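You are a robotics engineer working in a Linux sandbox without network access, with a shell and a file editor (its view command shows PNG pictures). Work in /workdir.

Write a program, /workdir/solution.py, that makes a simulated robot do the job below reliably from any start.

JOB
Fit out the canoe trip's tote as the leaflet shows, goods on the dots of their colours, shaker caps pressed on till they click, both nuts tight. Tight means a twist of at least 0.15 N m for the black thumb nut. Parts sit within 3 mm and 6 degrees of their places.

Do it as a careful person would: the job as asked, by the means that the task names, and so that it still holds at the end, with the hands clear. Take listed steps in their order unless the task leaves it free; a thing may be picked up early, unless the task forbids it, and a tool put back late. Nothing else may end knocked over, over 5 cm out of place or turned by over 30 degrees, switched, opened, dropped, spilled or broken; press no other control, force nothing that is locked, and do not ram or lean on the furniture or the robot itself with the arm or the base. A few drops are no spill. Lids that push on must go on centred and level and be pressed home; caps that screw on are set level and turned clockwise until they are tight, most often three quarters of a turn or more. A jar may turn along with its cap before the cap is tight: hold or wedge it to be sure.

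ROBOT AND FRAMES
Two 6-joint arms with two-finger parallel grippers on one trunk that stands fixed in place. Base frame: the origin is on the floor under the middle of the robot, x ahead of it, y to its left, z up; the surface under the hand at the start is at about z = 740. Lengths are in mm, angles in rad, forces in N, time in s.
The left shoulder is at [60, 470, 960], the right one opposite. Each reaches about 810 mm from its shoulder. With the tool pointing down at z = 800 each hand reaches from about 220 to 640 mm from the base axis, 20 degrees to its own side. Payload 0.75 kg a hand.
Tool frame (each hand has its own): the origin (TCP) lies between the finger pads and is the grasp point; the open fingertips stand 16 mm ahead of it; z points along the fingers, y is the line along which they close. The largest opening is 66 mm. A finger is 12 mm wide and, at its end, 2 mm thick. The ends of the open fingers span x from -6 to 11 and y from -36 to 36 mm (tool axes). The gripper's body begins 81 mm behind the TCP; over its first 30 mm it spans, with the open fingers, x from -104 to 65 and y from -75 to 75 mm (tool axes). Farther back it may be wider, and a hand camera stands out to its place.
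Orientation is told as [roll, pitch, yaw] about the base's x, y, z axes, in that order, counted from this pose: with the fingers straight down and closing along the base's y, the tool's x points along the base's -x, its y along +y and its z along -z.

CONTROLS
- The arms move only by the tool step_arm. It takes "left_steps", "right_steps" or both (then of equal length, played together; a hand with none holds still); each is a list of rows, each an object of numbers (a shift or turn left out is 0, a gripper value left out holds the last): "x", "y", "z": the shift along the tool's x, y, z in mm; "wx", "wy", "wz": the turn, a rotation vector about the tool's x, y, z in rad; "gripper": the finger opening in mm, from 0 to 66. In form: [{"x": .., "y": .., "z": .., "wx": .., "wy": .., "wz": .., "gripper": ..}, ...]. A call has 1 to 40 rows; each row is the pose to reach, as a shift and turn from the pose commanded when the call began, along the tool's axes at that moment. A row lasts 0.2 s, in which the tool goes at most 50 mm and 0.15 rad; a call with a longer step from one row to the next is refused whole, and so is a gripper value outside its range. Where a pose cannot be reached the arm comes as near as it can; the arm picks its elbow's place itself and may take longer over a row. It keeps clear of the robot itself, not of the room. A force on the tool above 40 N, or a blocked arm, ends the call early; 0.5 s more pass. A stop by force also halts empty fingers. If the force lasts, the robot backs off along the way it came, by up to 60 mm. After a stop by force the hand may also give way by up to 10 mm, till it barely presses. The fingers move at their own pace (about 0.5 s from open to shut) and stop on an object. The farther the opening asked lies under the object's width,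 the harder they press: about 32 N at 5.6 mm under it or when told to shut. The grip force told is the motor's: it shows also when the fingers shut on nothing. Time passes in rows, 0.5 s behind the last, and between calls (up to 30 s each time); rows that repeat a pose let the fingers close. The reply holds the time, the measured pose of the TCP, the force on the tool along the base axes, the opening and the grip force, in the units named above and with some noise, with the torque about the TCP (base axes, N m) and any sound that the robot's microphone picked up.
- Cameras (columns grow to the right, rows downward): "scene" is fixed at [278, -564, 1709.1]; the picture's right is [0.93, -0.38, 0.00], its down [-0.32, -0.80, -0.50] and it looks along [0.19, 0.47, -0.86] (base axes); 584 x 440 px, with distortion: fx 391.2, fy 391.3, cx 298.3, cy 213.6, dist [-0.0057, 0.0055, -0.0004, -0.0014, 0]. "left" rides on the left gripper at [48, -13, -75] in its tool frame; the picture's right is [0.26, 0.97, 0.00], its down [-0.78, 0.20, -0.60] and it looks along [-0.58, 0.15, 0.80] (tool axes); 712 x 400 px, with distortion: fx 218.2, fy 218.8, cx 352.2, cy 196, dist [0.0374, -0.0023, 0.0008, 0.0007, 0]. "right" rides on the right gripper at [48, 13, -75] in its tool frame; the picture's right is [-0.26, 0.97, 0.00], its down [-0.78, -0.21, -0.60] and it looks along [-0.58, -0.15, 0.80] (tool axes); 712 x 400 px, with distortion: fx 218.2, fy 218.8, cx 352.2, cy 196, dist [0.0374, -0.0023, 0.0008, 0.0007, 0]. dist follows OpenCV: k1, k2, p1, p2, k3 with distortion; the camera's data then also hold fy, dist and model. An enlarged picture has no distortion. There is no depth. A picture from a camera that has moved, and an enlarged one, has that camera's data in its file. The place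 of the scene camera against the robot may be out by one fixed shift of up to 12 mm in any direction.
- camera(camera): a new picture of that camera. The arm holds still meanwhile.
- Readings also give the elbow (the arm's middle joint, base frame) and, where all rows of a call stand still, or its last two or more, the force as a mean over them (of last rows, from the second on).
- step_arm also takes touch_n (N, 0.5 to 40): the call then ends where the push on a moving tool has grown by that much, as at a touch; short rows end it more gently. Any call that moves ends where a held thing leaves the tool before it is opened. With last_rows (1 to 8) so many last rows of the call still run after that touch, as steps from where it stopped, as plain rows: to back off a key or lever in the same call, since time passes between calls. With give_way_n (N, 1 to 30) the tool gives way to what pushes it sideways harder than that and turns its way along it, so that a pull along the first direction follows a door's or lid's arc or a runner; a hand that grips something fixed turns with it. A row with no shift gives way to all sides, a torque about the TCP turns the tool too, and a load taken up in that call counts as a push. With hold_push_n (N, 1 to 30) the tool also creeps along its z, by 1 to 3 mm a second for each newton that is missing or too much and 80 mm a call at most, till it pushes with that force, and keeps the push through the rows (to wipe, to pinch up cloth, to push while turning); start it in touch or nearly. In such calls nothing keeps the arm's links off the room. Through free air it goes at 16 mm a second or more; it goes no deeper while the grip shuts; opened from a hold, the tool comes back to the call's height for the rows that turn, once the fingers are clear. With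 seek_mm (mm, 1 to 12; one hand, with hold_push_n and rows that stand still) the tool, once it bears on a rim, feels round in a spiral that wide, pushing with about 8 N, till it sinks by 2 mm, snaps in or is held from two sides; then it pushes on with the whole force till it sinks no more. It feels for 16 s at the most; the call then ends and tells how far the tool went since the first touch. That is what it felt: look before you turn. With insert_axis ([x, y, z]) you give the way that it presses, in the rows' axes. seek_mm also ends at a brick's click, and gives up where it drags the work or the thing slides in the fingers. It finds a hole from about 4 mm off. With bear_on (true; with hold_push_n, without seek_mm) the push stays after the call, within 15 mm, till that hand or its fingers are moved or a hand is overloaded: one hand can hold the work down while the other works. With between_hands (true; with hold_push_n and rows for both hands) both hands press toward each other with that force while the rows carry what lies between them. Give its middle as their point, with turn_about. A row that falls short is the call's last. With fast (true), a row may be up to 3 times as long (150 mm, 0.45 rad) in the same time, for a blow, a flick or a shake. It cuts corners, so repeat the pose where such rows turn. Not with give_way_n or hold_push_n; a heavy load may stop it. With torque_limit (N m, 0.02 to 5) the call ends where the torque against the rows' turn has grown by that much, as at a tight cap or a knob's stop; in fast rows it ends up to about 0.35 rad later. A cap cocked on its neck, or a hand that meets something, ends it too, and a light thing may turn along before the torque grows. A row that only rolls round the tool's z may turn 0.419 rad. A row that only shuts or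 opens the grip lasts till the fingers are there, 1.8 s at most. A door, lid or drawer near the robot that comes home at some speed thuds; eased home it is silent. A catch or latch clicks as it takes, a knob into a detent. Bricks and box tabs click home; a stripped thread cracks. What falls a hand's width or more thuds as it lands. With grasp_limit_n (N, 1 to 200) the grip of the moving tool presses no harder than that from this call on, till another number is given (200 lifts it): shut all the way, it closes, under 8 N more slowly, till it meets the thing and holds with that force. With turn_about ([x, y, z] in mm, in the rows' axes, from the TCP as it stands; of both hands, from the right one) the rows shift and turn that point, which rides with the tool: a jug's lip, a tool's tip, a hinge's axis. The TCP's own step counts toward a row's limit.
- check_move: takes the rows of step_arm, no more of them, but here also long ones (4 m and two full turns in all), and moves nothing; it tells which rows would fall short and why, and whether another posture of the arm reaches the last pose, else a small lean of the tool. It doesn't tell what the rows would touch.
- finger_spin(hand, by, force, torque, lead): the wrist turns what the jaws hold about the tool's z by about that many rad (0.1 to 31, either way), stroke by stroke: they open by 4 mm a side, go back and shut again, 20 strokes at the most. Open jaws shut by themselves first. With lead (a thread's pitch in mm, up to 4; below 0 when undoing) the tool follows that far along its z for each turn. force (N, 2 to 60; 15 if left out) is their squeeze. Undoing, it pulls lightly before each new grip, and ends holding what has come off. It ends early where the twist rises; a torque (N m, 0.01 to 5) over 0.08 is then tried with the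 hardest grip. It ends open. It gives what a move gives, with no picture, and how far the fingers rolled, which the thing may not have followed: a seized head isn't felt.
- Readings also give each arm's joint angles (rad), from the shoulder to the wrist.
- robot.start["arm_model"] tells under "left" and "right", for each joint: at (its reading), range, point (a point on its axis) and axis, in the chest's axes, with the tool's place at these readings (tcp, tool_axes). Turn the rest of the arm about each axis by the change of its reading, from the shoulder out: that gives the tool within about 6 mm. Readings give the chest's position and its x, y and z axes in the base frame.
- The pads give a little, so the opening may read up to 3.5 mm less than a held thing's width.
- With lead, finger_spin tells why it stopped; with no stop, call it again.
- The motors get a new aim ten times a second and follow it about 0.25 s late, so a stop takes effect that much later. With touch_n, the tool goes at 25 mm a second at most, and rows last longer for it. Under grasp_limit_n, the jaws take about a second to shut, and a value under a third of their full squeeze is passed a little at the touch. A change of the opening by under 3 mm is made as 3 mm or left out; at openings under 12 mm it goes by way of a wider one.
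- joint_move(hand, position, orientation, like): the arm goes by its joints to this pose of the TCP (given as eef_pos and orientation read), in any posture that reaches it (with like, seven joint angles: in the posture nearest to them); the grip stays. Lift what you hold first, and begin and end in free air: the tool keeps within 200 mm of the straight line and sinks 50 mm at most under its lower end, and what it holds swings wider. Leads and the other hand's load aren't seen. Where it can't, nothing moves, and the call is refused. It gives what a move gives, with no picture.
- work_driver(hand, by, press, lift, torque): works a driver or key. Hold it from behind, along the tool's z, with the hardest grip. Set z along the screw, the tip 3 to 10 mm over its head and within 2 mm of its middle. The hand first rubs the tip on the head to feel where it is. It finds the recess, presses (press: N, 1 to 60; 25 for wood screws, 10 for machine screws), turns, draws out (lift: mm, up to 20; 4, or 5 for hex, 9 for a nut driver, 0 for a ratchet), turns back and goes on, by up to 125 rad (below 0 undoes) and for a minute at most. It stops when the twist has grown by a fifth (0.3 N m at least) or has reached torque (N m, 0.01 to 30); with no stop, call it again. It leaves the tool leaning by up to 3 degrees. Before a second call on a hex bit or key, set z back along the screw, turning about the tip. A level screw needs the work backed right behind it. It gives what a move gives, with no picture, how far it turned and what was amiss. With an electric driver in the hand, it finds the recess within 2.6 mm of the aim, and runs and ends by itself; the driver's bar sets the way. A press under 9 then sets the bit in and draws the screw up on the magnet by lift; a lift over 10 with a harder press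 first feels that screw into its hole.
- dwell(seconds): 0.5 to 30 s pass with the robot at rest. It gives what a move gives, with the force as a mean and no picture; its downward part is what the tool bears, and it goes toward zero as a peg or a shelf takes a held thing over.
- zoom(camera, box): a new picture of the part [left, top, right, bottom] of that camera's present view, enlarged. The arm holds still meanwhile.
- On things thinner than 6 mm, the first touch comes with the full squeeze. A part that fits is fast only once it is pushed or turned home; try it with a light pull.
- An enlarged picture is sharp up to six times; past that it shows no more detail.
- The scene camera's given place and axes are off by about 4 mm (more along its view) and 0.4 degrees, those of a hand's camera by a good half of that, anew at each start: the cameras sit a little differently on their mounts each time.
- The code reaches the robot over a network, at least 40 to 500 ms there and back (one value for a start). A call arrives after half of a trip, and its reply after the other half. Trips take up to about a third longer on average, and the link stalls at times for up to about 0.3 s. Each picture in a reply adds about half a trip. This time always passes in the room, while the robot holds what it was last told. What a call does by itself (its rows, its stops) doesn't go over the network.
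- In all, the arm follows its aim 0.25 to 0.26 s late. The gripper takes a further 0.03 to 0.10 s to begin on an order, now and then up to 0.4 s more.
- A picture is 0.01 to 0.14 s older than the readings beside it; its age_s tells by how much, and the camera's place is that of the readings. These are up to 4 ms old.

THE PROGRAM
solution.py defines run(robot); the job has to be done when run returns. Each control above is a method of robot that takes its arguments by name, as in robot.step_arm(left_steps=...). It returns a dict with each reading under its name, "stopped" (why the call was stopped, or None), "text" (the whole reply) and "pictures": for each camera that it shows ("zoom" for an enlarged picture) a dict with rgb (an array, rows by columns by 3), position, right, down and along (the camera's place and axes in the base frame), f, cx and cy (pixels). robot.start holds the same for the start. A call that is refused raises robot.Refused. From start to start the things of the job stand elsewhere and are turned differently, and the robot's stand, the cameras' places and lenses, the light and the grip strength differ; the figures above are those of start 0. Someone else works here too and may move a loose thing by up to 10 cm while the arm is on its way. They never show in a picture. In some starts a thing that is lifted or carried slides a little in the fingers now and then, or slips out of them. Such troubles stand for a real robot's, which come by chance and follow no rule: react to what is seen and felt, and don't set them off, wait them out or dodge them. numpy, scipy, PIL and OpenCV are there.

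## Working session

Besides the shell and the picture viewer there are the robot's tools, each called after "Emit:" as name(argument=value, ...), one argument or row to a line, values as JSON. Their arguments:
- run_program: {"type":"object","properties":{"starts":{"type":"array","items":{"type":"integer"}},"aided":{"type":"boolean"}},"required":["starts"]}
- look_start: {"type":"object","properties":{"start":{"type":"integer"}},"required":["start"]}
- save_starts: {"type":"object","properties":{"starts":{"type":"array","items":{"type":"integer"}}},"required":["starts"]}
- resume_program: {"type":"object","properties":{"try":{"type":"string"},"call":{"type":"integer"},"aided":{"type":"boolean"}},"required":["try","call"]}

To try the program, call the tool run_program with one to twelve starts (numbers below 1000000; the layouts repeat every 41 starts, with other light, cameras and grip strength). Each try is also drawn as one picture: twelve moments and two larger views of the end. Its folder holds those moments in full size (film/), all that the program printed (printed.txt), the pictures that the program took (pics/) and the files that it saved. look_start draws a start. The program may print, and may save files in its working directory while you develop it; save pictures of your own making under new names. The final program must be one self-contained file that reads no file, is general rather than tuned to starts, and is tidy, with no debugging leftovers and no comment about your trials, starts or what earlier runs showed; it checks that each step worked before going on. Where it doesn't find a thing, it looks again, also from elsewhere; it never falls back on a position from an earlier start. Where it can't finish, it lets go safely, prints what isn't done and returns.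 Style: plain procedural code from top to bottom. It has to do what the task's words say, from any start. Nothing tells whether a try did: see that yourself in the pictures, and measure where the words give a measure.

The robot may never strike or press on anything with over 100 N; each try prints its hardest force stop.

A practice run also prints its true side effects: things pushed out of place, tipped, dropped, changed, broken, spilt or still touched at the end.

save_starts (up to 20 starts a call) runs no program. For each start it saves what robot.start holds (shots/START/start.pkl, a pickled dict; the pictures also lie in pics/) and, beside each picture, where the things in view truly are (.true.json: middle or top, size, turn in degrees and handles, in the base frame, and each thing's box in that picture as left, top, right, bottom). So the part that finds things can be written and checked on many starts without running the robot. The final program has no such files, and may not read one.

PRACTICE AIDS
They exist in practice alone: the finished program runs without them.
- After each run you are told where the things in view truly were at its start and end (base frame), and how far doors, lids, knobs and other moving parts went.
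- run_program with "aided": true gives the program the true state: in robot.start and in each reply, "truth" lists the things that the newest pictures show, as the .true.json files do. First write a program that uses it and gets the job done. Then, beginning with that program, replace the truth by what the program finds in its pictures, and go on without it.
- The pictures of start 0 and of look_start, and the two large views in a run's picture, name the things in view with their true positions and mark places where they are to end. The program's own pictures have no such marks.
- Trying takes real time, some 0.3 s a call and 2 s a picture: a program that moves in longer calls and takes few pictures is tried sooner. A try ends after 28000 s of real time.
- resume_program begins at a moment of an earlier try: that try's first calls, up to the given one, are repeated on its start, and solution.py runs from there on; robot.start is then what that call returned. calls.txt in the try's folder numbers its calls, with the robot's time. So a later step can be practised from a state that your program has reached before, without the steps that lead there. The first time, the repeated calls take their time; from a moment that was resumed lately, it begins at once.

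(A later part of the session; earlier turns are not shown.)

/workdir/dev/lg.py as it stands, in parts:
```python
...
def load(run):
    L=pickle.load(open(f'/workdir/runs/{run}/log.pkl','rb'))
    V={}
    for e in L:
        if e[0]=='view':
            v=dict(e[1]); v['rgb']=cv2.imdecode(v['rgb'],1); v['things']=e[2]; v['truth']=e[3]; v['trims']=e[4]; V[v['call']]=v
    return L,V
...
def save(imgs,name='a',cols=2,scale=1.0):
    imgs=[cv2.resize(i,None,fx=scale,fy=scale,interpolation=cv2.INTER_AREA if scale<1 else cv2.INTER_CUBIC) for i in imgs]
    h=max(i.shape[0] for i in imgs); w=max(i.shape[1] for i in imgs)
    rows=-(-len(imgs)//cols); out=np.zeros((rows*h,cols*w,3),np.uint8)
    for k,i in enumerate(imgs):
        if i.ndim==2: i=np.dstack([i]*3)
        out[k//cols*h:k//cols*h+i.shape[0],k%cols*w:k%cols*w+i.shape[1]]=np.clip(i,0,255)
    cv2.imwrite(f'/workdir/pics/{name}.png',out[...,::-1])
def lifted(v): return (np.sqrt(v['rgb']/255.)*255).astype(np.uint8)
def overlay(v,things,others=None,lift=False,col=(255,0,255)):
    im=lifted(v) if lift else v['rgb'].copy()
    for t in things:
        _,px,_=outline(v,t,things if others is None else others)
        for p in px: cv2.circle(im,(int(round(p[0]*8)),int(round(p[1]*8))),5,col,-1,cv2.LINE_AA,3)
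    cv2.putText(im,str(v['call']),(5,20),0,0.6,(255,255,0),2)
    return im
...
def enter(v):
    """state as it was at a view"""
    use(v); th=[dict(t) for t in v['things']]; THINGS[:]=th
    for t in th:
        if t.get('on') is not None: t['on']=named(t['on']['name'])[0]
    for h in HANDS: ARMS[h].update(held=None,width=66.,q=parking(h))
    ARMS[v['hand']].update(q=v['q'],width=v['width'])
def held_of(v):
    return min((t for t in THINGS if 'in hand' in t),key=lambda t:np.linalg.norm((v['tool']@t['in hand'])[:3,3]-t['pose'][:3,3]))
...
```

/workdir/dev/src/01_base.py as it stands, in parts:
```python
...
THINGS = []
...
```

```bash
cd /workdir/dev; cat src/09_handle.py src/10_arrange.py
```

```text
# ---------------------------------------------------------------- looking, taking and leaving

SLIDES = ([(0, 0, turn) for turn in range(-28, 29, 4) if turn]
          + [(x, z, turn) for x in (-5, 0, 5) for z in (-4, 0, 4, 8) for turn in (-6, 0, 6) if x or z])


def corners_of(thing):
    return apply(thing["pose"], np.vstack(SHAPES[thing["kind"]]["corners"]))


def around(P, half, height):
    return apply(P, [(a * half, b * half, z) for a in (-1, 1) for b in (-1, 1) for z in (0, height)])


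def level(thing):
    put(thing, flat(*thing["pose"][:2, 3], yaw_of(thing["pose"])))


def fit_standing(views, thing, doubt=2.5):
    """Fit a thing that stands on the table, with all that is on it; raises Trouble if it isn't there."""
    level(thing)
    group = [thing] + [rider for rider in riders_of(thing)]
    entry = loose(thing, (doubt, doubt, 0.3 if thing["kind"] == "bar" else 0.8), (0.15, 0.15, 0.0 if thing["kind"] in ROUND else 0.3 * doubt))
    shares = fit(views, group, [entry])
    dbg('    fit', thing['name'], overall(shares), sum(n for _, n in shares), 'moved', six(inverse(entry['first']) @ thing['pose']))  #DBG
    if overall(shares) < 0.42:
        put(thing, entry["first"])
        raise Trouble(f"the {thing['name']} isn't where it was")


def fit_rider(views, thing):
    """Fit a thing by itself on the base on which it stands; returns the share of its edges that were found."""
    entry = loose(thing, (2, 2, 0.3), (0.2, 0.2, 0))
    share = overall(fit(views, [thing], [entry]))
    dbg('    rider', thing['name'], share, thing['pose'][:3, 3] - entry['first'][:3, 3])  #DBG
    if share < 0.4:
        thing["pose"] = entry["first"]
    return share


def fit_held(views, hand, base=None):
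    """Fit the thing in the hand, which may have slid in the fingers, and the one that it is going to.

    Returns the share of the held thing's edges that were found.
    """
    held, T = ARMS[hand]["held"], tool(hand)
    pinch, group = T @ pose((0, 0, 10)), [] if base is None else [base] + riders_of(base)
    first = held["pose"]

    def in_fingers():
        return loose(held, (1.5, 0.3, 1.5), (0.3, 1.5, 0.3), pinch)

    def fit_all():
        free = [in_fingers()] + [loose(view, 1.5, 0.3, T) for view in views if view["hand"] != hand]
        if base is not None:
            level(base)
            free.append(loose(base, (2, 2, 0.8), (0.15, 0.15, 0.6), pose((*T[:2, 3], TABLE))))
        shares = fit(views, [held] + group, free)
        dbg('    held', held['name'], np.array(shares[0]), overall(shares[1:]), 'slid', six(inverse(pinch) @ held['pose'] @ inverse(first) @ pinch), 'base', six(inverse(free[-1]['about']) @ free[-1]['item']['pose'] @ inverse(free[-1]['first']) @ free[-1]['about']))  #DBG
        if base is not None and overall(shares[1:]) < 0.4:
            put(base, free[-1]["first"])
            raise Trouble(f"the {base['name']} isn't where it was")
        return overall(shares[:1])

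    share = fit_all()
    if share < 0.6 or len(views) > 1 and share < 0.75:
        tries = [(share + 0.08, held["pose"])]
        for x, z, turn in SLIDES:
            held["pose"] = pinch @ pose((x, 0, z), rot_y(math.radians(turn))) @ inverse(pinch) @ first
            tries.append((overall(fit(views, [held], [in_fingers()])), held["pose"]))
        held["pose"] = max(tries, key=lambda entry: entry[0])[1]
        share = fit_all()
    held["in hand"] = inverse(T) @ held["pose"]
    return share


def check_held(views, hand, base):
    if fit_held(views, hand, base) < 0.4:
        raise Trouble(f"the {ARMS[hand]['held']['name']} doesn't show in the fingers")


def watch(hand, points, toward, distance=280.0):
    """Move a free hand to where its camera sees as many of the points as it can, looking roughly along toward."""
    rng, middle, stands = np.random.default_rng(4), points.mean(0), []
    solids, blinds = obstacles(hand), solids_of(THINGS + other_arm(hand), -0.6)
    for _ in range(500):
        yaw, pitch = rng.uniform(-math.pi, math.pi), rng.uniform(0.5, 1.3)
        sight = math.cos(pitch) * heading(yaw) - math.sin(pitch) * UP
        eye = middle - sight * distance * rng.uniform(0.8, 1.5)
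        T = lookout(hand, middle, eye, yaw + rng.normal() * 0.6)
        q = joints_for(hand, T, 0.1)
        if q is not None and T[2, 3] > TABLE + 190 and T[2, 2] < -0.45:
            view = wide_view(hand, T)
            seen = in_frame(view, project(view, points), 20) & ~hidden(points, eye, blinds) & ~hidden(points, eye, solids_of(fingers(T, OPEN), 2.0))
            stands.append((3 * seen.mean() + abs(sight @ toward) - np.linalg.norm(eye - middle) / distance, q))
    open_wide(hand)
    stands = [q for _, q in sorted(stands, key=lambda stand: -stand[0]) if room_for(moving_parts(hand, q), solids) >= FAR]
    for q in stands[:6]:
        legs = route(hand, ARMS[hand]["aim"], q)
        if legs:
            return follow(hand, legs)
    raise Trouble(f"the {hand} hand finds no place to look from")


def open_wide(hand):
    if ARMS[hand]["width"] < OPEN - 3:
        set_fingers(hand, OPEN)


def grasp(thing, hand, grip, opening, rise, width):
    """Look at the thing from right above, and grip it where it is that wide."""
    arm = ARMS[hand]
    travel(hand, posture(hand, shifted(thing["pose"] @ grip, rise * UP)))
    open_wide(hand)
    views = [snap(hand, corners_of(thing), 15)]
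    fit_standing(views, thing.get("on") or thing)
    if thing.get("on"):
        fit_rider(views, thing)
    if opening < OPEN - 3:
        set_fingers(hand, opening)
    T = thing["pose"] @ grip
    glide(hand, shifted(T, 12 * UP))
    settle(hand, T, [(0, 0, 10)], 0.6 if thing["kind"] == "nut" else 1.0)
    close_on(hand, width)
    dbg('  gripped', thing['name'], arm['width'], six(inverse(T) @ tool(hand)))  #DBG
    if abs(arm["width"] + 1.2 - width) > 3.0:
        set_fingers(hand, opening)
        glide(hand, shifted(T, rise * UP))
        raise Trouble(f"the {thing['name']} isn't in the fingers")
    seat = inverse(tool(hand)) @ thing["pose"]
    thing["in hand"] = shifted(seat, (0, -(seat @ grip @ (0, 0, 10, 1))[1], 0))
    arm["held"] = thing


def take(thing, plan):
    """Grip the thing as planned, and lift it."""
    hand, place = plan["hand"], source_of(thing)
    thing["pose"] = plan["from"]["pose"]
    grasp(thing, hand, plan["grip"], place["opening"], place["rise"], HOLDS[thing["kind"]][2])
    thing.update(home=(thing["pose"], thing.get("on")), on=None)
    lift(hand, place["rise"])


def lift(hand, rise):
    """Take the fingers straight up; at the end of the arm's reach the hand leans for it."""
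    path = [raised(hand, ARMS[hand]["q"], height) for height in np.linspace(0, rise, 2 + int(rise / 10))[1:]]
    path = [q for q in path if q is not None]
    if path and not sweep(hand, path, 15.0):
        raise Trouble(f"the {hand} hand was stopped on its way up")


def let_go(hand, opening, rise):
    """Open the fingers and lift them straight off the thing."""
    ARMS[hand]["held"] = None
    set_fingers(hand, min(OPEN, opening))
    lift(hand, rise)


def over(hand, P, height):
    """The tool pose that holds the thing in the hand that high over the pose P."""
    return shifted(P @ inverse(ARMS[hand]["held"]["in hand"]), height * UP)


def hover(hand, P, height, marks, within):
    """Bring the held thing that high over P, with its marks right to within that much sideways."""
    settle(hand, over(hand, P, height), apply(ARMS[hand]["held"]["in hand"], marks), within)


def lower(hand, P, height, pace=6.0):
    """Push the held thing down to that height over P; returns how far over P it got."""
    if not glide(hand, over(hand, P, height), pace, pressing=True):
        raise Trouble(f"the {hand} hand was stopped on its way down")
    dbg('    lower', height, six(inverse(P) @ ARMS[hand]['held']['pose']), ARMS[hand]['force'])  #DBG
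    return ARMS[hand]["held"]["pose"][2, 3] - P[2, 3]


def off_by(thing, P, marks=((0, 0, 0),)):
    """How far the thing's marks lie from their places, sideways and in height."""
    miss = apply(thing["pose"], marks) - apply(P, marks)
    return np.linalg.norm(miss[:, :2], axis=1).max(), np.abs(miss[:, 2]).max()


def stand(hand, P, within):
    """Stand the held thing down at P; it is lifted and set down again while it lands too far off."""
    for attempt in range(5):
        hover(hand, P, 3, [(0, 0, 0)], 0.7 * within)
        height = lower(hand, P, -2.5, 4.0)
        if height > 4.0:
            raise Trouble(f"the {ARMS[hand]['held']['name']} doesn't go down")
        if off_by(ARMS[hand]["held"], P)[0] < within * (1 + 0.15 * attempt):
            return


def enter(hand, P, mouth, ends):
    """Feed the held thing into guides that begin at the height mouth; returns whether it went in."""
    for _ in range(5):
        hover(hand, P, mouth + 3, ends, 0.6)
        if lower(hand, P, mouth - 7, 2.0) < mouth - 4.5:
            return True
    return False


def leave(hand, P, base):
    """Let go of the held thing, which stands at about P."""
    thing = ARMS[hand]["held"]
    thing.update(on=base, pose=pose((*thing["pose"][:2, 3], P[2, 3]), P[:3, :3]))
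    place = source_of(thing)
    let_go(hand, place["opening"], place["rise"])


def set_down(hand, P, base):
    """Stand the held thing at P, on the table or on a base."""
    thing = ARMS[hand]["held"]
    travel(hand, posture(hand, over(hand, P, site(thing, P, base)["rise"])))
    fit_held([snap(hand, corners_of(thing), 15)], hand)
    if "divider" in thing["kind"]:
        enter(hand, P, 14, [(-50, 0, 0), (50, 0, 0)])
    else:
        hover(hand, P, 6, [(0, 0, 0)], 1.5)
    lower(hand, P, -3, 3.0)
    leave(hand, P, base)


def fetch(thing, base, seat):
    """Bring the thing into the hand that can take it to its seat on the base; returns that hand and the seat as turned for it."""
    for _ in range(5):
        target = seat_site(thing, base, seat)
        plan = next_carry(thing, target)
        if plan is None:
            raise Trouble(f"no hand can bring the {thing['name']} to its place")
        dbg('plan', thing['name'], plan['hand'], plan['cost'], 180 - math.degrees(tilt_of(plan['grip'])), plan['onto'] is not target, plan['to']['pose'][:3, 3])  #DBG
        turned = inverse(base["pose"]) @ plan["to"]["pose"]
        take(thing, plan)
        if plan["onto"] is target:
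            return plan["hand"], turned
        set_down(plan["hand"], plan["to"]["pose"], plan["onto"]["base"])
    raise Trouble(f"the {thing['name']} doesn't get to its place")


# ---------------------------------------------------------------- bringing the tote within reach

LOW = ("bar", "cap", "nut")


def off_tote(points, W):
    """How far the points stay from the tote at W, seen from above."""
    x, y, _ = np.abs(apply(inverse(W), points)).T
    return np.minimum(np.hypot(np.maximum(x - 139.5, 0), np.maximum(y - 73.5, 0)),
                      np.hypot(np.maximum(x - 153.5, 0), np.maximum(y - 13, 0))).min()


def in_the_way(thing, P, stops, spare=0.0):
    """Whether the thing at P would be touched by the tote on its way, or lie too near it for the hand in the end."""
    points = apply(P, skin_of(thing))
    return (any(off_tote(points, W) < 14 + spare for W in stops[1:])
            or thing["kind"] in LOW and off_tote([P[:3, 3]], stops[-1]) < 66 + spare)


def stops_to(W):
    return [between(named("tote")[0]["pose"], W, t) for t in np.linspace(0, 1, 8)]


def blockers_of(stops):
    return [thing for thing in THINGS if thing["kind"] in ROUND + ("bar",) and not thing.get("on")
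            and in_the_way(thing, thing["pose"], stops)]


def drag_grip(stops):
    """The hand and the grip on a long wall with which the tote can be slid through the stops; None if there are none."""
    tote, blockers = named("tote")[0], blockers_of(stops)
    solids = solids_of([thing for thing in THINGS if not any(thing is one for one in blockers + [tote])])
    choices = [(lean, x, y, turn) for lean in np.radians(range(-30, 31, 10)) for x in (-95, -45, -20, 20, 45, 95)
               for y in (-68.5, 68.5) for turn in (0.0, math.pi)]
    for lean, x, y, turn in sorted(choices, key=lambda choice: choice[0] ** 2 + (choice[1] / 250) ** 2):
        grip = flat(x, y, turn, 0.0) @ grip_at(0, 40, lean)
        if gap(apply(grip, skin_of({"kind": "left palm"})), solids_of([dict(tote, pose=np.eye(4))])) < 8:
            continue
        for hand in HANDS:
            tools = [shifted(stops[0] @ grip, 60 * UP)] + [W @ grip for W in stops] + [shifted(stops[-1] @ grip, 60 * UP)]
            path = [joints_for(hand, T, 0.08) for T in tools]
            if (all(q is not None for q in path) and np.abs(np.diff(path, axis=0)).max() < 0.8
                    and all(min(room_for(arm_parts(hand, q, 30.0)[:3], solids), off_base(hand, q)) > 8 for q in path)):
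                return hand, grip
    return None


def work_cost(W, sources, limit):
    """How awkward the hardest steps would be with the tote at W; more than limit if they can't be done."""
    among = [dict(named("tote")[0], pose=W)] + named("leaflet")
    far = np.sign(W[0, 1]) * PITCH / 2
    jobs = [("nut", flat(x, 0, 0, POST + 16)) for x in (-STUD_X, STUD_X)]
    jobs += [("short divider", flat(-np.sign(W[1, 0]) * PITCH, 0, math.pi / 2, FLOOR)), ("long divider", flat(0, 0, 0, FLOOR))]
    jobs += [("bar", flat(0, 0, 0, POST))] + [("flask", flat(x, far, 0, FLOOR)) for x in (-PITCH / 2, PITCH / 2)]
    total = 0.0
    for kind, seat in jobs:
        target = seat_site({"kind": kind}, among[0], seat, among)
        plan = best_carry(sources.get(kind, target), target, limit - total)
        if plan is None:
            return limit + 1
        total += plan["cost"]
    return total


def work_place():
    """The pose for the tote that makes the job easiest, counting the trouble of getting it there."""
    now, edge_x = named("tote")[0]["pose"], named("table")[0]["pose"][0, 3]
    square = math.copysign(math.pi / 2, yaw_of(now))
    fixed = np.vstack([apply(thing["pose"], skin_of(thing)) for thing in named("rack") + named("leaflet") + named("long divider")])
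    sources = {name: source_of(named(name)[0]) for name in ("long divider", "short divider")}
    places = [flat(edge_x + x, y, square + turn) for x in range(95, 270, 20) for y in range(-70, 111, 20)
              for turn in np.radians((0, -12, -24, 12))]
    choices = [(0.4 * len(blockers_of(stops_to(now))), now)]
    for W in places:
        studs = apply(W, [(-STUD_X, 0, 0), (STUD_X, 0, 0)])
        if (max(min(np.linalg.norm((stud - SHOULDER[hand])[:2]) for hand in HANDS) for stud in studs) < 550
                and on_table(apply(W, skin_of({"kind": "tote"})), 15, 430)):
            stops = stops_to(W)
            if all(off_tote(fixed, stop) > 10 for stop in stops[2:]):
                choices.append((0.5 + 0.4 * len(blockers_of(stops)) + np.linalg.norm(W[:3, 3] - now[:3, 3]) / 1000, W))
    limit, best = 9.0, None
    for bother, W in sorted(choices, key=lambda choice: choice[0] + np.linalg.norm(choice[1][:2, 3] - (390, 50)) / 100):
        cost = bother + work_cost(W, sources, limit - bother) if bother < limit else limit
        if cost < limit and (W is now or drag_grip(stops_to(W))):
            limit, best = cost, W
    if best is None:
        raise Trouble("there is no place for the tote where the hands reach all of it")
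    dbg('work place', len(choices), limit, best[:2, 3], math.degrees(yaw_of(best)), best is now)  #DBG
    return best


def aside_plan(thing, stops):
    """The best carry of a thing to a free spot out of the tote's way."""
    source, among = source_of(thing), [dict(named("tote")[0], pose=stops[-1])]
    target = seat_site(thing, among[0], flat(0, 0, z=POST), among)
    spots = [P for P in free_spots(thing) if not in_the_way(thing, P, stops, 8.0)]
    spots.sort(key=lambda P: np.linalg.norm(P[:3, 3] - thing["pose"][:3, 3]) + 5 * min(beyond(hand, P) for hand in HANDS))
    best, limit = None, 6.0
    for number, P in enumerate(spots[:80]):
        spot = site(thing, P, None)
        plan = best_carry(source, spot, limit - 0.02 * number)
        onward = plan and (best_carry(spot, target, limit - plan["cost"]) if thing["kind"] == "bar" else {"cost": 0.0})
        if onward:
            best, limit = plan, plan["cost"] + onward["cost"] + 0.02 * number
    if best is None:
        raise Trouble(f"there is no room to put the {thing['name']} aside")
    return best


def drag_tote(W):
    """Slide the tote over the table to W by one of its long walls."""
    tote = named("tote")[0]
    found = drag_grip(stops_to(W))
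    if found is None:
        raise Trouble("no hand can slide the tote")
    hand, grip = found
    dbg('drag', hand, six(grip))  #DBG
    grasp(tote, hand, grip, 30.0, 60.0, 10.0)
    path = [posture(hand, over(hand, stop, 1.5)) for stop in stops_to(W)]
    went = sweep(hand, path, 8.0) and sweep(hand, path[-1:], 4.0) and sweep(hand, path[-1:], 4.0)
    level(tote)
    dbg('   dragged to', six(inverse(W) @ tote['pose']), ARMS[hand]['force'])  #DBG
    let_go(hand, 36.0, 60.0)
    if not went:
        raise Trouble("the tote doesn't slide")
    watch(hand, apply(tote["pose"], DOTS), 0 * UP)
    view = snap(hand, corners_of(tote))
    which, places = find_dots(view, tote["pose"][:3, 3], 50, yaw_of(tote["pose"]) + np.radians(range(-24, 25, 4)))
    if len(which) >= 4:
        tote["pose"] = laid_on(DOTS[which], places)
    fit_standing([view], tote)
    dbg('   is at', six(inverse(W) @ tote['pose']))  #DBG


def arrange():
    """Bring the tote to where the hands reach all of it, and move aside what is in its way."""
    tote, W = named("tote")[0], work_place()
    for _ in range(10):
        goal = tote["pose"] if off_by(tote, W, [(-STUD_X, 0, 0), (STUD_X, 0, 0)])[0] < 10 else W
        blockers = blockers_of(stops_to(goal))
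        hemmed = next((thing for thing in blockers if not best_carry(source_of(thing), source_of(thing))), None)
        if hemmed:
            goal = tote["pose"] @ pose((0, -math.copysign(20, apply(inverse(tote["pose"]), hemmed["pose"][:3, 3])[1]), 0))
            blockers = [thing for thing in blockers_of(stops_to(goal)) if off_tote(corners_of(thing), goal) < 6]
        if blockers:
            plan = aside_plan(blockers[0], stops_to(goal))
            dbg('aside', blockers[0]['name'], plan['hand'], plan['cost'], six(plan['to']['pose']))  #DBG
            take(blockers[0], plan)
            set_down(plan["hand"], plan["to"]["pose"], None)
        elif goal is tote["pose"]:
            return
        else:
            drag_tote(goal)
```

```bash
cd /workdir/dev; cat src/11_steps.py; cat ulib.py lg.py build.sh d.sh ed.py
```

```text
# ---------------------------------------------------------------- the steps of the leaflet

STROKE = 2.3


def slot_in(thing, seat, half, mouths):
    """Lower a divider or the bar into its guides, which begin at the heights mouths, while the other hand watches."""
    tote, (*_, width, top, high) = named("tote")[0], HOLDS[thing["kind"]]
    hand, seat = fetch(thing, tote, seat)
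    P, ends = tote["pose"] @ seat, [(-half, 0, 0), (half, 0, 0)]
    turns = (0.3, -0.3, 0.0) if thing["kind"] == "long divider" else (0.0,)
    turn = next((turn for turn in turns if joints_for(hand, over(hand, P @ pose(axes=rot_z(turn)), high), -0.05) is not None), 0.0)
    travel(hand, posture(hand, over(hand, P @ pose(axes=rot_z(turn)), high)))
    marks = apply(P, [(x, 0, z) for x in np.linspace(-half - 10, half + 10, 5) for z in (mouths[-1] + 3, high + top)])
    watch(OTHER[hand], marks, P[:3, 1])

    def look():
        check_held([snap(hand, np.vstack([around(tote["pose"] @ seat, 70, 60), around(tote["pose"], 70, 60), corners_of(thing)])),
                    snap(OTHER[hand], marks, 25)], hand, tote)
        dbg('    at', off_by(thing, tote["pose"] @ seat, ends))  #DBG
        return tote["pose"] @ seat

    def slides_home():
        height = mouths[-1] - 7
        while height > 0 and off_by(thing, look(), ends)[1] < height + 4.5:
            height = height - 13 if height > 16 else -3
            lower(hand, tote["pose"] @ seat, height, 2.0)
        if height < 0 and off_by(thing, tote["pose"] @ seat)[1] > 2:
            press(hand, apply(tool(hand), (0, 0, 10)), [10])
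        return height < 0 and max(off_by(thing, look(), ends)) < 2.5

    if turn:
        glide(hand, over(hand, look(), high))
    for _ in range(6):
        glide(hand, over(hand, look(), high))
        if all(enter(hand, tote["pose"] @ seat, mouth, ends) for mouth in mouths) and slides_home():
            let_go(hand, width + 8, 40)
            thing.update(on=tote, pose=tote["pose"] @ seat)
            return
        lift(hand, high - off_by(thing, tote["pose"] @ seat)[1])
    raise Trouble(f"the {thing['name']} doesn't go in")


def put_long_divider():
    slot_in(named("long divider")[0], flat(0, 0, z=FLOOR), 133.8, [WALL - FLOOR])


def put_short_divider(number):
    """The short dividers go in from the right to the left."""
    x = (number - 1) * PITCH * np.sign(named("tote")[0]["pose"][1, 0])
    divider = next(thing for thing in named("short divider") if thing["on"] is not named("tote")[0])
    slot_in(divider, flat(x, 0, math.pi / 2, FLOOR), 67.9, [60.0, WALL - FLOOR])


def dot_of(good):
    return pose(DOTS[list(GOODS).index(good["name"])])


def sits_on_dot(hand, good):
    """Look at a thing that the hand has just left in the tote; returns whether it stands on its dot."""
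    tote = named("tote")[0]
    open_wide(hand)
    views = [snap(hand, around(good["pose"], 60, 110))]
    fit_standing(views, tote)
    if fit_rider(views, good) < 0.4:
        watch(hand, around(good["pose"], 25, 90) + 50 * UP, 0 * UP, 220.0)
        views = [snap(hand, around(good["pose"], 60, 110))]
        fit_standing(views, tote)
        fit_rider(views, good)
    dbg('  on dot', good['name'], off_by(good, tote['pose'] @ dot_of(good))[0])  #DBG
    return off_by(good, tote["pose"] @ dot_of(good))[0] < 1.9


def put_good(name):
    """Stand one of the goods on its dot, and set it right as long as the picture shows it off."""
    tote, good = named("tote")[0], named(name)[0]
    for _ in range(4):
        hand, seat = fetch(good, tote, dot_of(good))
        travel(hand, posture(hand, over(hand, tote["pose"] @ seat, 72)))
        check_held([snap(hand, np.vstack([around(tote["pose"] @ seat, 60, 60), corners_of(good)]))], hand, tote)
        P = tote["pose"] @ seat
        glide(hand, over(hand, P, 68))
        glide(hand, over(hand, P, 15), 10.0)
        stand(hand, P, 1.1)
        leave(hand, P, tote)
        if sits_on_dot(hand, good):
            return
    raise Trouble(f"the {name} doesn't stay on its dot")


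def put_cap(name):
    """Set the nearest cap on a shaker and press it till it snaps."""
    tote, shaker = named("tote")[0], named(name)[0]
    if shaker["kind"] == "capped shaker":
        return put_good(name)
    cap = min(named("cap"), key=lambda cap: np.linalg.norm(cap["pose"][:2, 3] - (250, 0)))
    hand, seat = fetch(cap, shaker, pose((0, 0, 76)))
    travel(hand, posture(hand, over(hand, shaker["pose"] @ seat, 35)))
    for _ in range(4):
        views = [snap(hand, np.vstack([around(shaker["pose"] @ seat, 60, 10), corners_of(cap)]))]
        check_held(views, hand, tote)
        fit_rider(views, shaker)
        P = shaker["pose"] @ seat
        glide(hand, over(hand, P, 23))
        hover(hand, P, 10, [(0, 0, 0)], 0.6)
        if lower(hand, P, -1, 3.0) < 5 and press(hand, cap["pose"][:3, 3], (14, 18, 22, 26, 30)):
            break
        glide(hand, over(hand, P, 35))
    else:
        raise Trouble(f"the cap doesn't snap onto the {name}")
    forget(cap)
    shaker.update({"kind": "capped shaker", "in hand": cap["in hand"] @ pose(-75 * UP), "home": (shaker["pose"], tote)})
    ARMS[hand]["held"] = shaker
    P = pose(apply(tote["pose"], dot_of(shaker)[:3, 3]), P[:3, :3])
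    stand(hand, P, 1.1)
    leave(hand, P, tote)
    if not sits_on_dot(hand, shaker):
        put_good(name)


def put_bar():
    slot_in(named("bar")[0], flat(0, 0, z=POST), STUD_X, [STUD - POST])


def twist(hand):
    """The torque with which the hand turns clockwise, friction included."""
    return -ARMS[hand]["torque"] @ tool(hand)[:3, 2]


def tighten(hand, idle):
    """Turn on in small steps, far enough for the pads to bite on the nut's facets; returns the highest twist."""
    twists = [0.0]
    while len(twists) < 15 and twists[-1] < 0.28 and SIDE[hand] * ARMS[hand]["aim"][5] > -2.85:
        roll(hand, 0.05, 0.03)
        twists.append(twist(hand) - idle)
    dbg('    twists', np.array(twists[1:]), idle)  #DBG
    return max(twists)


def stroke(hand):
    """How far the wrist may still turn clockwise in this stroke."""
    return STROKE + SIDE[hand] * ARMS[hand]["aim"][5]


def turn_nut(hand, idles):
    """Turn the nut in the fingers through a stroke with the wrist alone; returns whether it got tight."""
    while stroke(hand) > 0.1:
        went = roll(hand, min(stroke(hand), 1.7), 0.15, torque_limit=0.1)
        dbg('    turned', stroke(hand), went, twist(hand), apply(tool(hand), (0, 0, 10)) - STATE['P'][:3, 3], ARMS[hand]['width'])  #DBG
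        if ARMS[hand]["width"] < 22:
            return False
        if went and twist(hand) < np.median(idles) + 0.08:
            idles.append(twist(hand))
        else:
            highest = tighten(hand, np.median(idles))
            if highest > 0.13:
                return highest > 0.21
    return False


def stud_seat(side):
    """The seat of the nut on the left (1) or right (-1) stud."""
    return flat(side * STUD_X * np.sign(named("tote")[0]["pose"][1, 0]), 0, z=POST + 16)


def start_nut(side):
    """Set a nut on a stud and give it a first turn, so that the thread holds it."""
    tote = named("tote")[0]
    nut = max((nut for nut in named("nut") if "side" not in nut), key=lambda nut: side * nut["pose"][1, 3])
    hand, seat = fetch(nut, tote, stud_seat(side))
    seat = seat @ pose(axes=rot_z(STROKE - SIDE[hand] * posture(hand, over(hand, tote["pose"] @ seat, 30))[5]))
    for _ in range(4):
        T = over(hand, tote["pose"] @ seat, 30)
        aside = joints_for(hand, T @ pose((-28, 0, 0)))
        travel(hand, posture(hand, T) if aside is None else aside)
        check_held([snap(hand, np.vstack([around(tote["pose"] @ seat, 45, 10), corners_of(nut)]))], hand, tote)
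        P = tote["pose"] @ seat
        glide(hand, over(hand, P, 25))
        hover(hand, P, 11, [(0, 0, 0)], 0.5)
        lower(hand, P, 2.5, 3.0)
        roll(hand, stroke(hand), 0.15)
        check_held([snap(hand, np.vstack([around(P, 45, 10), corners_of(nut)]))], hand, tote)
        aside, height = off_by(nut, tote["pose"] @ seat)
        dbg('  started', aside, height)  #DBG
        if aside < 1.8 and height < 7.5:
            let_go(hand, 40, 30)
            nut.update(on=tote, side=side, pose=tote["pose"] @ seat @ pose(height * UP))
            return
        roll(hand, stroke(hand) - 2 * STROKE, 0.3)
        lift(hand, 20)
    raise Trouble("the nut doesn't start on its stud")


def nut_height(hand, nut, seat):
    """Look at a nut on its stud; returns how high it stands over its seat."""
    tote = named("tote")[0]
    open_wide(hand)
    views = [snap(hand, around(tote["pose"] @ seat, 45, 22))]
    fit_standing(views, tote)
    nut["pose"] = tote["pose"] @ seat @ pose(off_by(nut, tote["pose"] @ seat)[1] * UP)
    share = overall(fit(views, [nut], [loose(nut, (0.5, 0.5, 2.5))]))
    dbg('  nut height', share, apply(inverse(tote["pose"] @ seat), nut["pose"][:3, 3]))  #DBG
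    if share < 0.35:
        raise Trouble("the nut doesn't show on its stud")
    return off_by(nut, tote["pose"] @ seat)[1]


def tighten_nut(side):
    """Run a nut down stroke by stroke; the fingers stay over the bar, and go up while the wrist turns back."""
    tote, seat = named("tote")[0], stud_seat(side)
    nut = next(nut for nut in named("nut") if nut.get("side") == side)
    hand = min(HANDS, key=lambda hand: np.linalg.norm(nut["pose"][:3, 3] - SHOULDER[hand]))
    out = math.atan2(*(nut["pose"][:3, 3] - SHOULDER[hand])[1::-1])
    travel(hand, posture(hand, pose(apply(tote["pose"] @ seat, 50 * UP), pointing_down(out))))
    idles, tight = [0.07], 0
    for _ in range(14):
        roll(hand, stroke(hand) - STROKE - 2.75, 0.4)
        height = nut_height(hand, nut, seat)
        place = apply(tote["pose"] @ seat, (22.5 + 0.7 * height) * UP)
        STATE['P'] = tote["pose"] @ seat  #DBG
        settle(hand, pose(place, pointing_down(yaw_of(tool(hand)) + math.pi)), [(0, 0, 10)], 1.0)
        close_on(hand, 27.3)
        tight = tight + 1 if turn_nut(hand, idles) else 0
        let_go(hand, OPEN, 25)
        if tight >= 2 and nut_height(hand, nut, seat) < 2.5:
            return
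    raise Trouble("the nut doesn't get tight")


# ---------------------------------------------------------------- the job

def free_hands():
    """Put back what a hand still holds, and take both hands up and away."""
    for hand in HANDS:
        arm = ARMS[hand]
        held = arm["held"]
        if held is not None and "home" in held and arm["width"] > HOLDS[held["kind"]][2] - 4:
            set_down(hand, *held["home"])
        arm["held"] = None
        if arm["width"] < OPEN - 3:
            set_fingers(hand, min(OPEN, arm["width"] + 10))
        higher = raised(hand, arm["q"], 60.0)
        if higher is not None and tool(hand)[2, 3] < TABLE + 230:
            sweep(hand, [higher], 15.0)
        open_wide(hand)
    for hand in HANDS:
        park(hand)


def steps():
    """The steps in the leaflet's order, as (what it is for, function, arguments)."""
    inner_first = sorted(GOODS, key=lambda name: (-GOODS[name][2], abs(GOODS[name][1])))
    return ([("the tote's place", arrange, ()), ("the long divider", put_long_divider, ())]
            + [(f"short divider {number + 1}", put_short_divider, (number,)) for number in range(3)]
            + [(f"the {name}", put_good, (name,)) for name in inner_first]
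            + [(f"the {name}'s cap", put_cap, (name,)) for name in inner_first[4:]]
            + [("the bar", put_bar, ())]
            + [(f"{doing} the {name} nut", step, (SIDE[name],))
               for doing, step in (("starting", start_nut), ("tightening", tighten_nut)) for name in HANDS[::-1]])


def carry_out(step, arguments):
    """Do a step; after a mishap, look where everything is and do it again."""
    for attempt in range(6):
        try:
            if attempt:
                free_hands()
                find_again()
            return step(*arguments)
        except Trouble as trouble:
            print(f"Mishap: {trouble}.")
            dbg('TROUBLE', trouble, [f.name for f in traceback.extract_tb(trouble.__traceback__)]); keep(f'trouble{STATE["calls"] - 1}')  #DBG
    raise Trouble("a step keeps failing")


def run(robot):
    wake(robot)
    to_do = steps()
    try:
        find_tote_and_calibrate()
        find_all()
        while to_do:
            keep(f'k{len(steps()) - len(to_do)}')  #DBG
            carry_out(*to_do[0][1:])
            to_do.pop(0)
    except (Trouble, robot.Refused) as trouble:
        print(f"Stopped, since {trouble}. Not done: " + ", ".join(name for name, *_ in to_do) + ".")
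    try:
        free_hands()
    except (Trouble, robot.Refused) as trouble:
        print(f"The hands aren't drawn back, since {trouble}.")


def restore(robot, path):
    wake(robot)
    arms, things = pickle.load(open(path, 'rb'))[:2]
    for h in HANDS:
        for k in ('trim', 'stand', 'bias', 'looks', 'held'): ARMS[h][k] = arms[h][k]
    THINGS[:] = things
    STATE['calls'] = -1
    note(robot.start)
    for h in HANDS:
        restart(h)
        if np.abs(arms[h]['q'] - ARMS[h]['q']).max() < 0.01: ARMS[h].update(aim=arms[h]['aim'], slack=arms[h]['slack'])
        else: dbg('state differs', h)


def keep(name):
    pickle.dump((ARMS, THINGS, STATE['calls']), open(name + '.pkl', 'wb')); dbg('KEEP', name)


def test(robot, path, fn):
    restore(robot, path)
    try: fn()
    except Exception: dbg(traceback.format_exc()[-900:])
    finally: pickle.dump(LOG, open('log.pkl', 'wb'))


def go_on(first, last=99):
    for k, (name, step, arguments) in enumerate(steps()):
        if first <= k <= last:
            keep(f'k{k}'); carry_out(step, arguments)
    keep('end')
    free_hands()


whole_run = run
def run(robot):
    try: whole_run(robot)
    except Exception: dbg(traceback.format_exc()[-900:]); print('CRASH')
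    finally: pickle.dump(LOG, open('log.pkl', 'wb'))
"""offline helpers for logs"""
import sys,pickle,os,numpy as np,cv2
sys.path.insert(0,'/workdir')
import solution as S
from solution import *
S.dbg=lambda *a: print(*[np.round(v,2).tolist() if isinstance(v,(np.ndarray,float,np.floating)) else v for v in a])
def load(run):
    L=pickle.load(open(f'/workdir/runs/{run}/log.pkl','rb'))
    V={}
    for e in L:
        if e[0]=='view':
            v=dict(e[1]); v['rgb']=cv2.imdecode(v['rgb'],1); v['things']=e[2]; v['truth']=e[3]; v['trims']=e[4]; V[v['call']]=v
    return L,V
def use(v):
    for h in HANDS: ARMS[h]={'trim':v['trims'][h],'stand':true_stand(h,v['trims'][h])}
    THINGS[:]=v['things']
def save(imgs,name='a',cols=2,scale=1.0):
    imgs=[cv2.resize(i,None,fx=scale,fy=scale,interpolation=cv2.INTER_AREA if scale<1 else cv2.INTER_CUBIC) for i in imgs]
    h=max(i.shape[0] for i in imgs); w=max(i.shape[1] for i in imgs)
    rows=-(-len(imgs)//cols); out=np.zeros((rows*h,cols*w,3),np.uint8)
    for k,i in enumerate(imgs):
        if i.ndim==2: i=np.dstack([i]*3)
        out[k//cols*h:k//cols*h+i.shape[0],k%cols*w:k%cols*w+i.shape[1]]=np.clip(i,0,255)
    cv2.imwrite(f'/workdir/pics/{name}.png',out[...,::-1])
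def lifted(v): return (np.sqrt(v['rgb']/255.)*255).astype(np.uint8)
def overlay(v,things,others=None,lift=False,col=(255,0,255)):
    im=lifted(v) if lift else v['rgb'].copy()
    for t in things:
        _,px,_=outline(v,t,things if others is None else others)
        for p in px: cv2.circle(im,(int(round(p[0]*8)),int(round(p[1]*8))),5,col,-1,cv2.LINE_AA,3)
    cv2.putText(im,str(v['call']),(5,20),0,0.6,(255,255,0),2)
    return im
def rect(v,T,o,a,b,ra,rb,k=4,step=10,lift=True,label=''):
    """image on the plane o + s*a + t*b (frame T); s to the right, t upward"""
    s,t=np.meshgrid(np.arange(ra[0],ra[1],1/k),np.arange(rb[1],rb[0],-1/k))
    P=np.array(o,float)+s[...,None]*np.array(a,float)+t[...,None]*np.array(b,float)
    im=cv2.remap(lifted(v) if lift else v['rgb'],project(v,apply(T,P)).astype(np.float32),None,cv2.INTER_CUBIC)
    ov=im.copy()
    for x in range(int(np.ceil(ra[0]/step))*step,int(ra[1]),step):
        c=int(round((x-ra[0])*k)); cv2.line(ov,(c,0),(c,im.shape[0]),(0,255,255) if x else (255,0,0),1)
    for y in range(int(np.ceil(rb[0]/step))*step,int(rb[1]),step):
        r=int(round((rb[1]-y)*k)); cv2.line(ov,(0,r),(im.shape[1],r),(0,255,255) if y else (255,0,0),1)
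    im=cv2.addWeighted(im,0.7,ov,0.3,0)
    every=step*(1 if step*k>=36 else 2)
    for x in range(int(np.ceil(ra[0]/every))*every,int(ra[1]),every): cv2.putText(im,str(x),(int((x-ra[0])*k)-8,12),0,0.35,(255,255,255),1)
    for y in range(int(np.ceil(rb[0]/every))*every,int(rb[1]),every): cv2.putText(im,str(y),(1,int((rb[1]-y)*k)+4),0,0.35,(255,255,255),1)
    cv2.putText(im,str(v['call'])+label,(30,30),0,0.5,(255,255,0),1)
    return im
def survey_of(run):
    L,V=load(run); vs=[V[c] for c in [e for e in L if e[0]=='survey'][0][1]]; use(vs[-1]); return L,vs
def truth_of(s):
    import json,glob
    d={}
    for f in glob.glob(f'/workdir/shots/{s}/pics/*.true.json'):
        e=json.load(open(f)); e=e if isinstance(e,list) else e.get('things',e)
        for t in e: d[(t['name'],tuple(t['centre']))]=t
    return list(d.values())
def mosaic(vs,z=740,cell=2.5):
    corner=(150,-750); size=(int(800/cell),int(1500/cell))
    st=[]
    for v in vs:
        im,seen=plan_view(v,z,corner,size,cell); im[~seen]=np.nan; st.append(im)
    st=np.array(st); m=np.nan_to_num(np.nanmedian(st,0)); n=(~np.isnan(st[...,0])).sum(0)
    return m.transpose(1,0,2)[::-1,::-1].copy(),n.T[::-1,::-1]
def jac(hand,q):
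    T=forward(hand,q); J=[]
    for j in range(6):
        U=forward(hand,q+1e-5*np.eye(6)[j]); J.append(np.r_[(U[:3,3]-T[:3,3])/1e3,turn_of(pose(axes=U[:3,:3]@T[:3,:3].T))]/1e-5)
    return np.array(J).T
def enter(v):
    """state as it was at a view"""
    use(v); th=[dict(t) for t in v['things']]; THINGS[:]=th
    for t in th:
        if t.get('on') is not None: t['on']=named(t['on']['name'])[0]
    for h in HANDS: ARMS[h].update(held=None,width=66.,q=parking(h))
    ARMS[v['hand']].update(q=v['q'],width=v['width'])
def held_of(v):
    return min((t for t in THINGS if 'in hand' in t),key=lambda t:np.linalg.norm((v['tool']@t['in hand'])[:3,3]-t['pose'][:3,3]))
def state(path):
    arms,things=pickle.load(open('/workdir/runs/'+path+'.pkl','rb'))[:2]; ARMS.update(arms); THINGS[:]=things
def plot(extra=(),name='a'):
    im=np.full((750,1400,3),255,np.uint8); px=lambda p:(int(700-p[1]),int(900-p[0]))
    for t in [{'kind':'base','pose':np.eye(4)}]+THINGS+list(extra):
        for c in SHAPES[t['kind']]['corners']:
            h=cv2.convexHull(np.array([px(p) for p in apply(t['pose'],c)])); cv2.polylines(im,[h],True,t.get('col',(0,0,0)),1)
        if 'name' in t: cv2.putText(im,t['name'][:6],px(t['pose'][:3,3]),0,0.4,(0,0,255),1)
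    for h in HANDS: cv2.circle(im,px(SHOULDER[h]),585,(0,160,0),1)
    save([im],name,1,0.7)
#!/bin/bash
# build.sh [test.py]  -> debug build with the given run();   build.sh final -> stripped
cd /workdir/dev
if [ "$1" = final ]; then cat src/*.py | grep -v '#DBG$' > ../solution.py
else cat src/*.py $1 > ../solution.py; fi
python3 -m py_compile ../solution.py && wc -l ../solution.py
#!/bin/bash
# d.sh run [extra grep -v pattern]
grep -v -E "${2:-XXXX}" /workdir/runs/$1/dbg.txt | sed -E 's/\[\[([0-9.]+, [0-9.]+)\](, \[[0-9., ]+\])*\]/[\1]/; s/ sd .*//; s/np.float32//; s/ +/ /g' | cut -c1-${W:-170}
def sub(f,a,b):
    f='/workdir/dev/src/'+f if '/' not in f else f
    s=open(f).read(); assert s.count(a)>=1,(f,a); open(f,'w').write(s.replace(a,b,1))
def cut(f,a,b,new):
    f='/workdir/dev/src/'+f
    s=open(f).read(); i=s.index(a); j=s.index(b,i+1) if b else len(s); open(f,'w').write(s[:i]+new+s[j:])
```

```bash
cd /workdir/dev; for s in 1 5; do echo == $s; W=200 ./d.sh 039_start$s | grep -n -B14 -A6 "TROUBLE.*doesn't show" | head -40; done
```

```text
== 1
254-[438 804s] KEEP k12
255-[438 804s] plan chili shaker right 0.76 30.0 True [531.55, 21.45, 740.0]
256-[440 810s] fit chili shaker 0.66 392 moved [0.02, 0.24, 0.45, -0.1, 0.07, -0.0]
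257-[443 815s] settle right 2 0.43 [0.2]
258-[444 817s] gripped chili shaker 46.8 [0.6, 0.17, -0.11, -0.04, 0.0, 0.0]
259-[447 823s] held chili shaker [0.77, 353.0] 0.0 slid [-0.49, 0.07, 0.3, -0.0, -0.58, 0.0] base [-0.49, 0.07, 0.3, -0.0, -0.58, 0.0]
260-[449 828s] settle right 2 0.77 [-1.15]
261-[450 830s] lower -3 [0.99, 0.08, 0.48, 0.01, -0.35, -0.11] [-0.9, -0.7, 2.5]
262-[452 833s] plan chili shaker left 1.12 18.0 False [424.61, 131.14, 749.22]
263-[456 844s] fit chili shaker 0.68 432 moved [-0.24, -0.25, -0.01, 0.05, -0.23, -0.0]
264-[460 852s] settle left 3 0.89 [0.43]
265-[461 854s] gripped chili shaker 46.4 [-0.43, 0.38, 0.02, 0.21, -0.2, 0.14]
266-[464 864s] held chili shaker [0.29, 331.0] 0.72 slid [2.38, -0.51, 0.18, 0.13, 0.84, -0.08] base [-0.31, 0.09, 0.36, 0.03, 0.02, 0.02]
267-[464 864s] held chili shaker [0.29, 330.0] 0.72 slid [2.31, -0.58, 0.39, 0.07, 0.92, -0.07] base [-0.01, 0.0, 0.36, 0.03, 0.02, 0.0]
268:[464 864s] TROUBLE the chili shaker doesn't show in the fingers ['carry_out', 'put_good', 'check_held']
269-[464 864s] KEEP trouble463
270-[511 926s] search bar [0.7300000190734863]
271-[511 926s] search shaker []
272-[511 926s] search cap [0.82, 0.82, 0.76, 0.74]
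273-[511 926s] search nut [0.7200000286102295, 0.699999988079071]
274-[511 926s] search shaker []
== 5
183-[333 617s] KEEP k7
184-[333 617s] plan oil flask right 3.12 54.0 True [277.74, 252.21, 740.0]
185-[335 627s] fit oil flask 0.61 318 moved [-0.6, 1.13, -0.05, 0.01, 0.17, 0.0]
186-[337 631s] settle right 1 0.61 [-0.71]
187-[338 633s] gripped oil flask 48.2 [0.76, 0.73, 0.99, 0.07, 0.01, -0.02]
188-[342 647s] held oil flask [0.84, 288.0] 0.0 slid [0.41, 0.16, 0.13, 0.09, 0.05, -0.12] base [0.41, 0.16, 0.13, 0.09, 0.05, -0.12]
189-[344 652s] settle right 2 0.29 [1.12]
190-[345 654s] lower -3 [1.52, -1.25, -0.32, 0.08, -0.27, -0.21] [-0.1, -3.7, 0.4]
191-[347 658s] plan oil flask left 0.16 6.0 False [463.95, 110.56, 749.2]
192-[350 667s] fit oil flask 0.63 371 moved [-1.65, 0.27, 1.36, -0.22, -0.13, 0.0]
193-[352 672s] settle left 1 0.86 [-0.03]
194-[353 674s] gripped oil flask 47.5 [1.01, 0.19, 1.12, 0.31, -0.06, 0.04]
195-[356 682s] held oil flask [0.24, 258.0] 0.88 slid [1.33, 0.03, -1.04, 0.13, 1.4, 0.01] base [0.58, -0.15, -0.04, -0.03, 0.23, -0.07]
196-[356 682s] held oil flask [0.41, 231.0] 0.87 slid [-2.89, -0.36, 1.53, 0.44, 14.33, 0.0] base [-0.07, 0.08, -0.27, -0.0, 0.26, 0.02]
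197:[356 682s] TROUBLE the oil flask doesn't show in the fingers ['carry_out', 'put_good', 'check_held']
198-[356 682s] KEEP trouble355
199-[402 749s] search bar [0.7400000095367432]
200-[402 749s] search flask []
201-[402 749s] search shaker [0.75, 0.74, 0.72, 0.61]
202-[402 749s] search tin [0.8100000023841858]
203-[402 749s] search cap [0.7699999809265137, 0.7599999904632568, 0.7400000095367432, 0.7099999785423279]
```

```bash
cd /workdir/dev; for s in 7 8 9 10 12; do echo == $s; W=160 ./d.sh 039_start$s | grep -E "twists|nut height|TROUBLE" | tail -40 | awk '/twists/{print} /TROUBLE/{print} /nut height/{l=$0} END{print l}' | tail -7; done
```

```text
== 7
[772 1488s] twists [0.17, 0.24, 0.19, 0.25, 0.29] 0.07
[783 1505s] twists [0.24, 0.35] 0.07
[879 1696s] twists [0.12, 0.08, 0.13, 0.15, 0.16, 0.21, 0.27, 0.24, 0.27, 0.28] 0.07
[889 1711s] twists [0.29] 0.07
[892 1714s] nut height 0.78 [-0.51, -0.12, 1.33]
== 8
[850 1650s] twists [0.11, 0.13, 0.1, 0.19, 0.14, 0.16, 0.25, 0.25, 0.24, 0.23, 0.21, 0.05, 0.11, 0.07] 0.08
[873 1686s] twists [0.03, 0.06, 0.07, 0.16, 0.21, 0.2, 0.26, 0.22, 0.22, 0.06, -0.01, 0.09, 0.12, 0.16] 0.08
[971 1886s] twists [0.16, 0.19, 0.17, 0.2, 0.13, 0.07, -0.05, 0.07, 0.13, 0.18, 0.24, 0.26, 0.28, 0.23] 0.08
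[984 1907s] twists [0.22, 0.2, 0.26, 0.29] 0.08
[987 1909s] nut height 0.86 [-0.39, -0.28, 1.91]
== 9
[496 1053s] TROUBLE the cap isn't where it was ['carry_out', 'put_cap', 'fetch', 'take', 'grasp', 'fit_standing']
[915 1939s] twists [0.09, 0.11, 0.1, 0.07, 0.06, 0.12, 0.15, 0.22, 0.17, 0.24, 0.26, 0.24, 0.29] 0.07
[926 1958s] twists [0.23, 0.32] 0.07
[1024 2188s] twists [0.19, 0.2, 0.29] 0.07
[1035 2207s] twists [0.18, 0.29] 0.07
[1038 2210s] nut height 0.76 [0.78, -0.08, 1.35]
== 10
[374 678s] TROUBLE the right hand was stopped on its way ['carry_out', 'put_good', 'fetch', 'set_down', 'travel', 'follow']
[752 1392s] TROUBLE the left hand was stopped on its way ['carry_out', 'start_nut', 'fetch', 'set_down', 'travel', 'follow']
[954 1774s] twists [0.14, 0.15, 0.17, 0.25, 0.22, 0.27, 0.28, 0.35] 0.07
[967 1794s] twists [0.22, 0.33] 0.07
[1063 1980s] twists [0.12, 0.12, 0.16, 0.15, 0.24, 0.24, 0.24, 0.26, 0.27, 0.34] 0.06
[1077 1999s] twists [0.17, 0.09, 0.14, 0.2, 0.23, 0.3] 0.06
[1080 2002s] nut height 0.83 [0.58, 0.43, 1.24]
== 12
[449 828s] TROUBLE the oil flask doesn't stay on its dot ['carry_out', 'put_good']
[1043 1982s] twists [0.15, 0.26, 0.18, 0.27, 0.2, 0.09, 0.12, 0.09, 0.14, 0.21, 0.16, 0.19, 0.1, -0.06] 0.08
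[1053 1999s] twists [0.32] 0.08
[1154 2202s] twists [0.18, 0.12, 0.17, 0.06, 0.06, 0.13, 0.15, 0.19, 0.24, 0.23, 0.27, 0.26, 0.26, 0.19] 0.07
[1166 2220s] twists [0.19, 0.21, 0.34] 0.07
[1169 2223s] nut height 0.85 [-0.34, -0.04, 1.44]
```

```bash
cd /workdir/dev; cat > t1.py <<'E'
from lg import *
ims=[]
for run,cs in (('039_start1',(456,464)),('039_start5',(350,356))):
    L,V=load(run)
    for c in cs:
        v=V[c]; enter(v)
        if c in (464,356):
            h=held_of(v); h['pose']=v['tool']@h['in hand']
            ims.append(overlay(v,[h],THINGS,lift=True))
        else: ims.append(lifted(v))
save(ims,'a',2,1.0)
E
python3 t1.py
```

```text
(no output)
```

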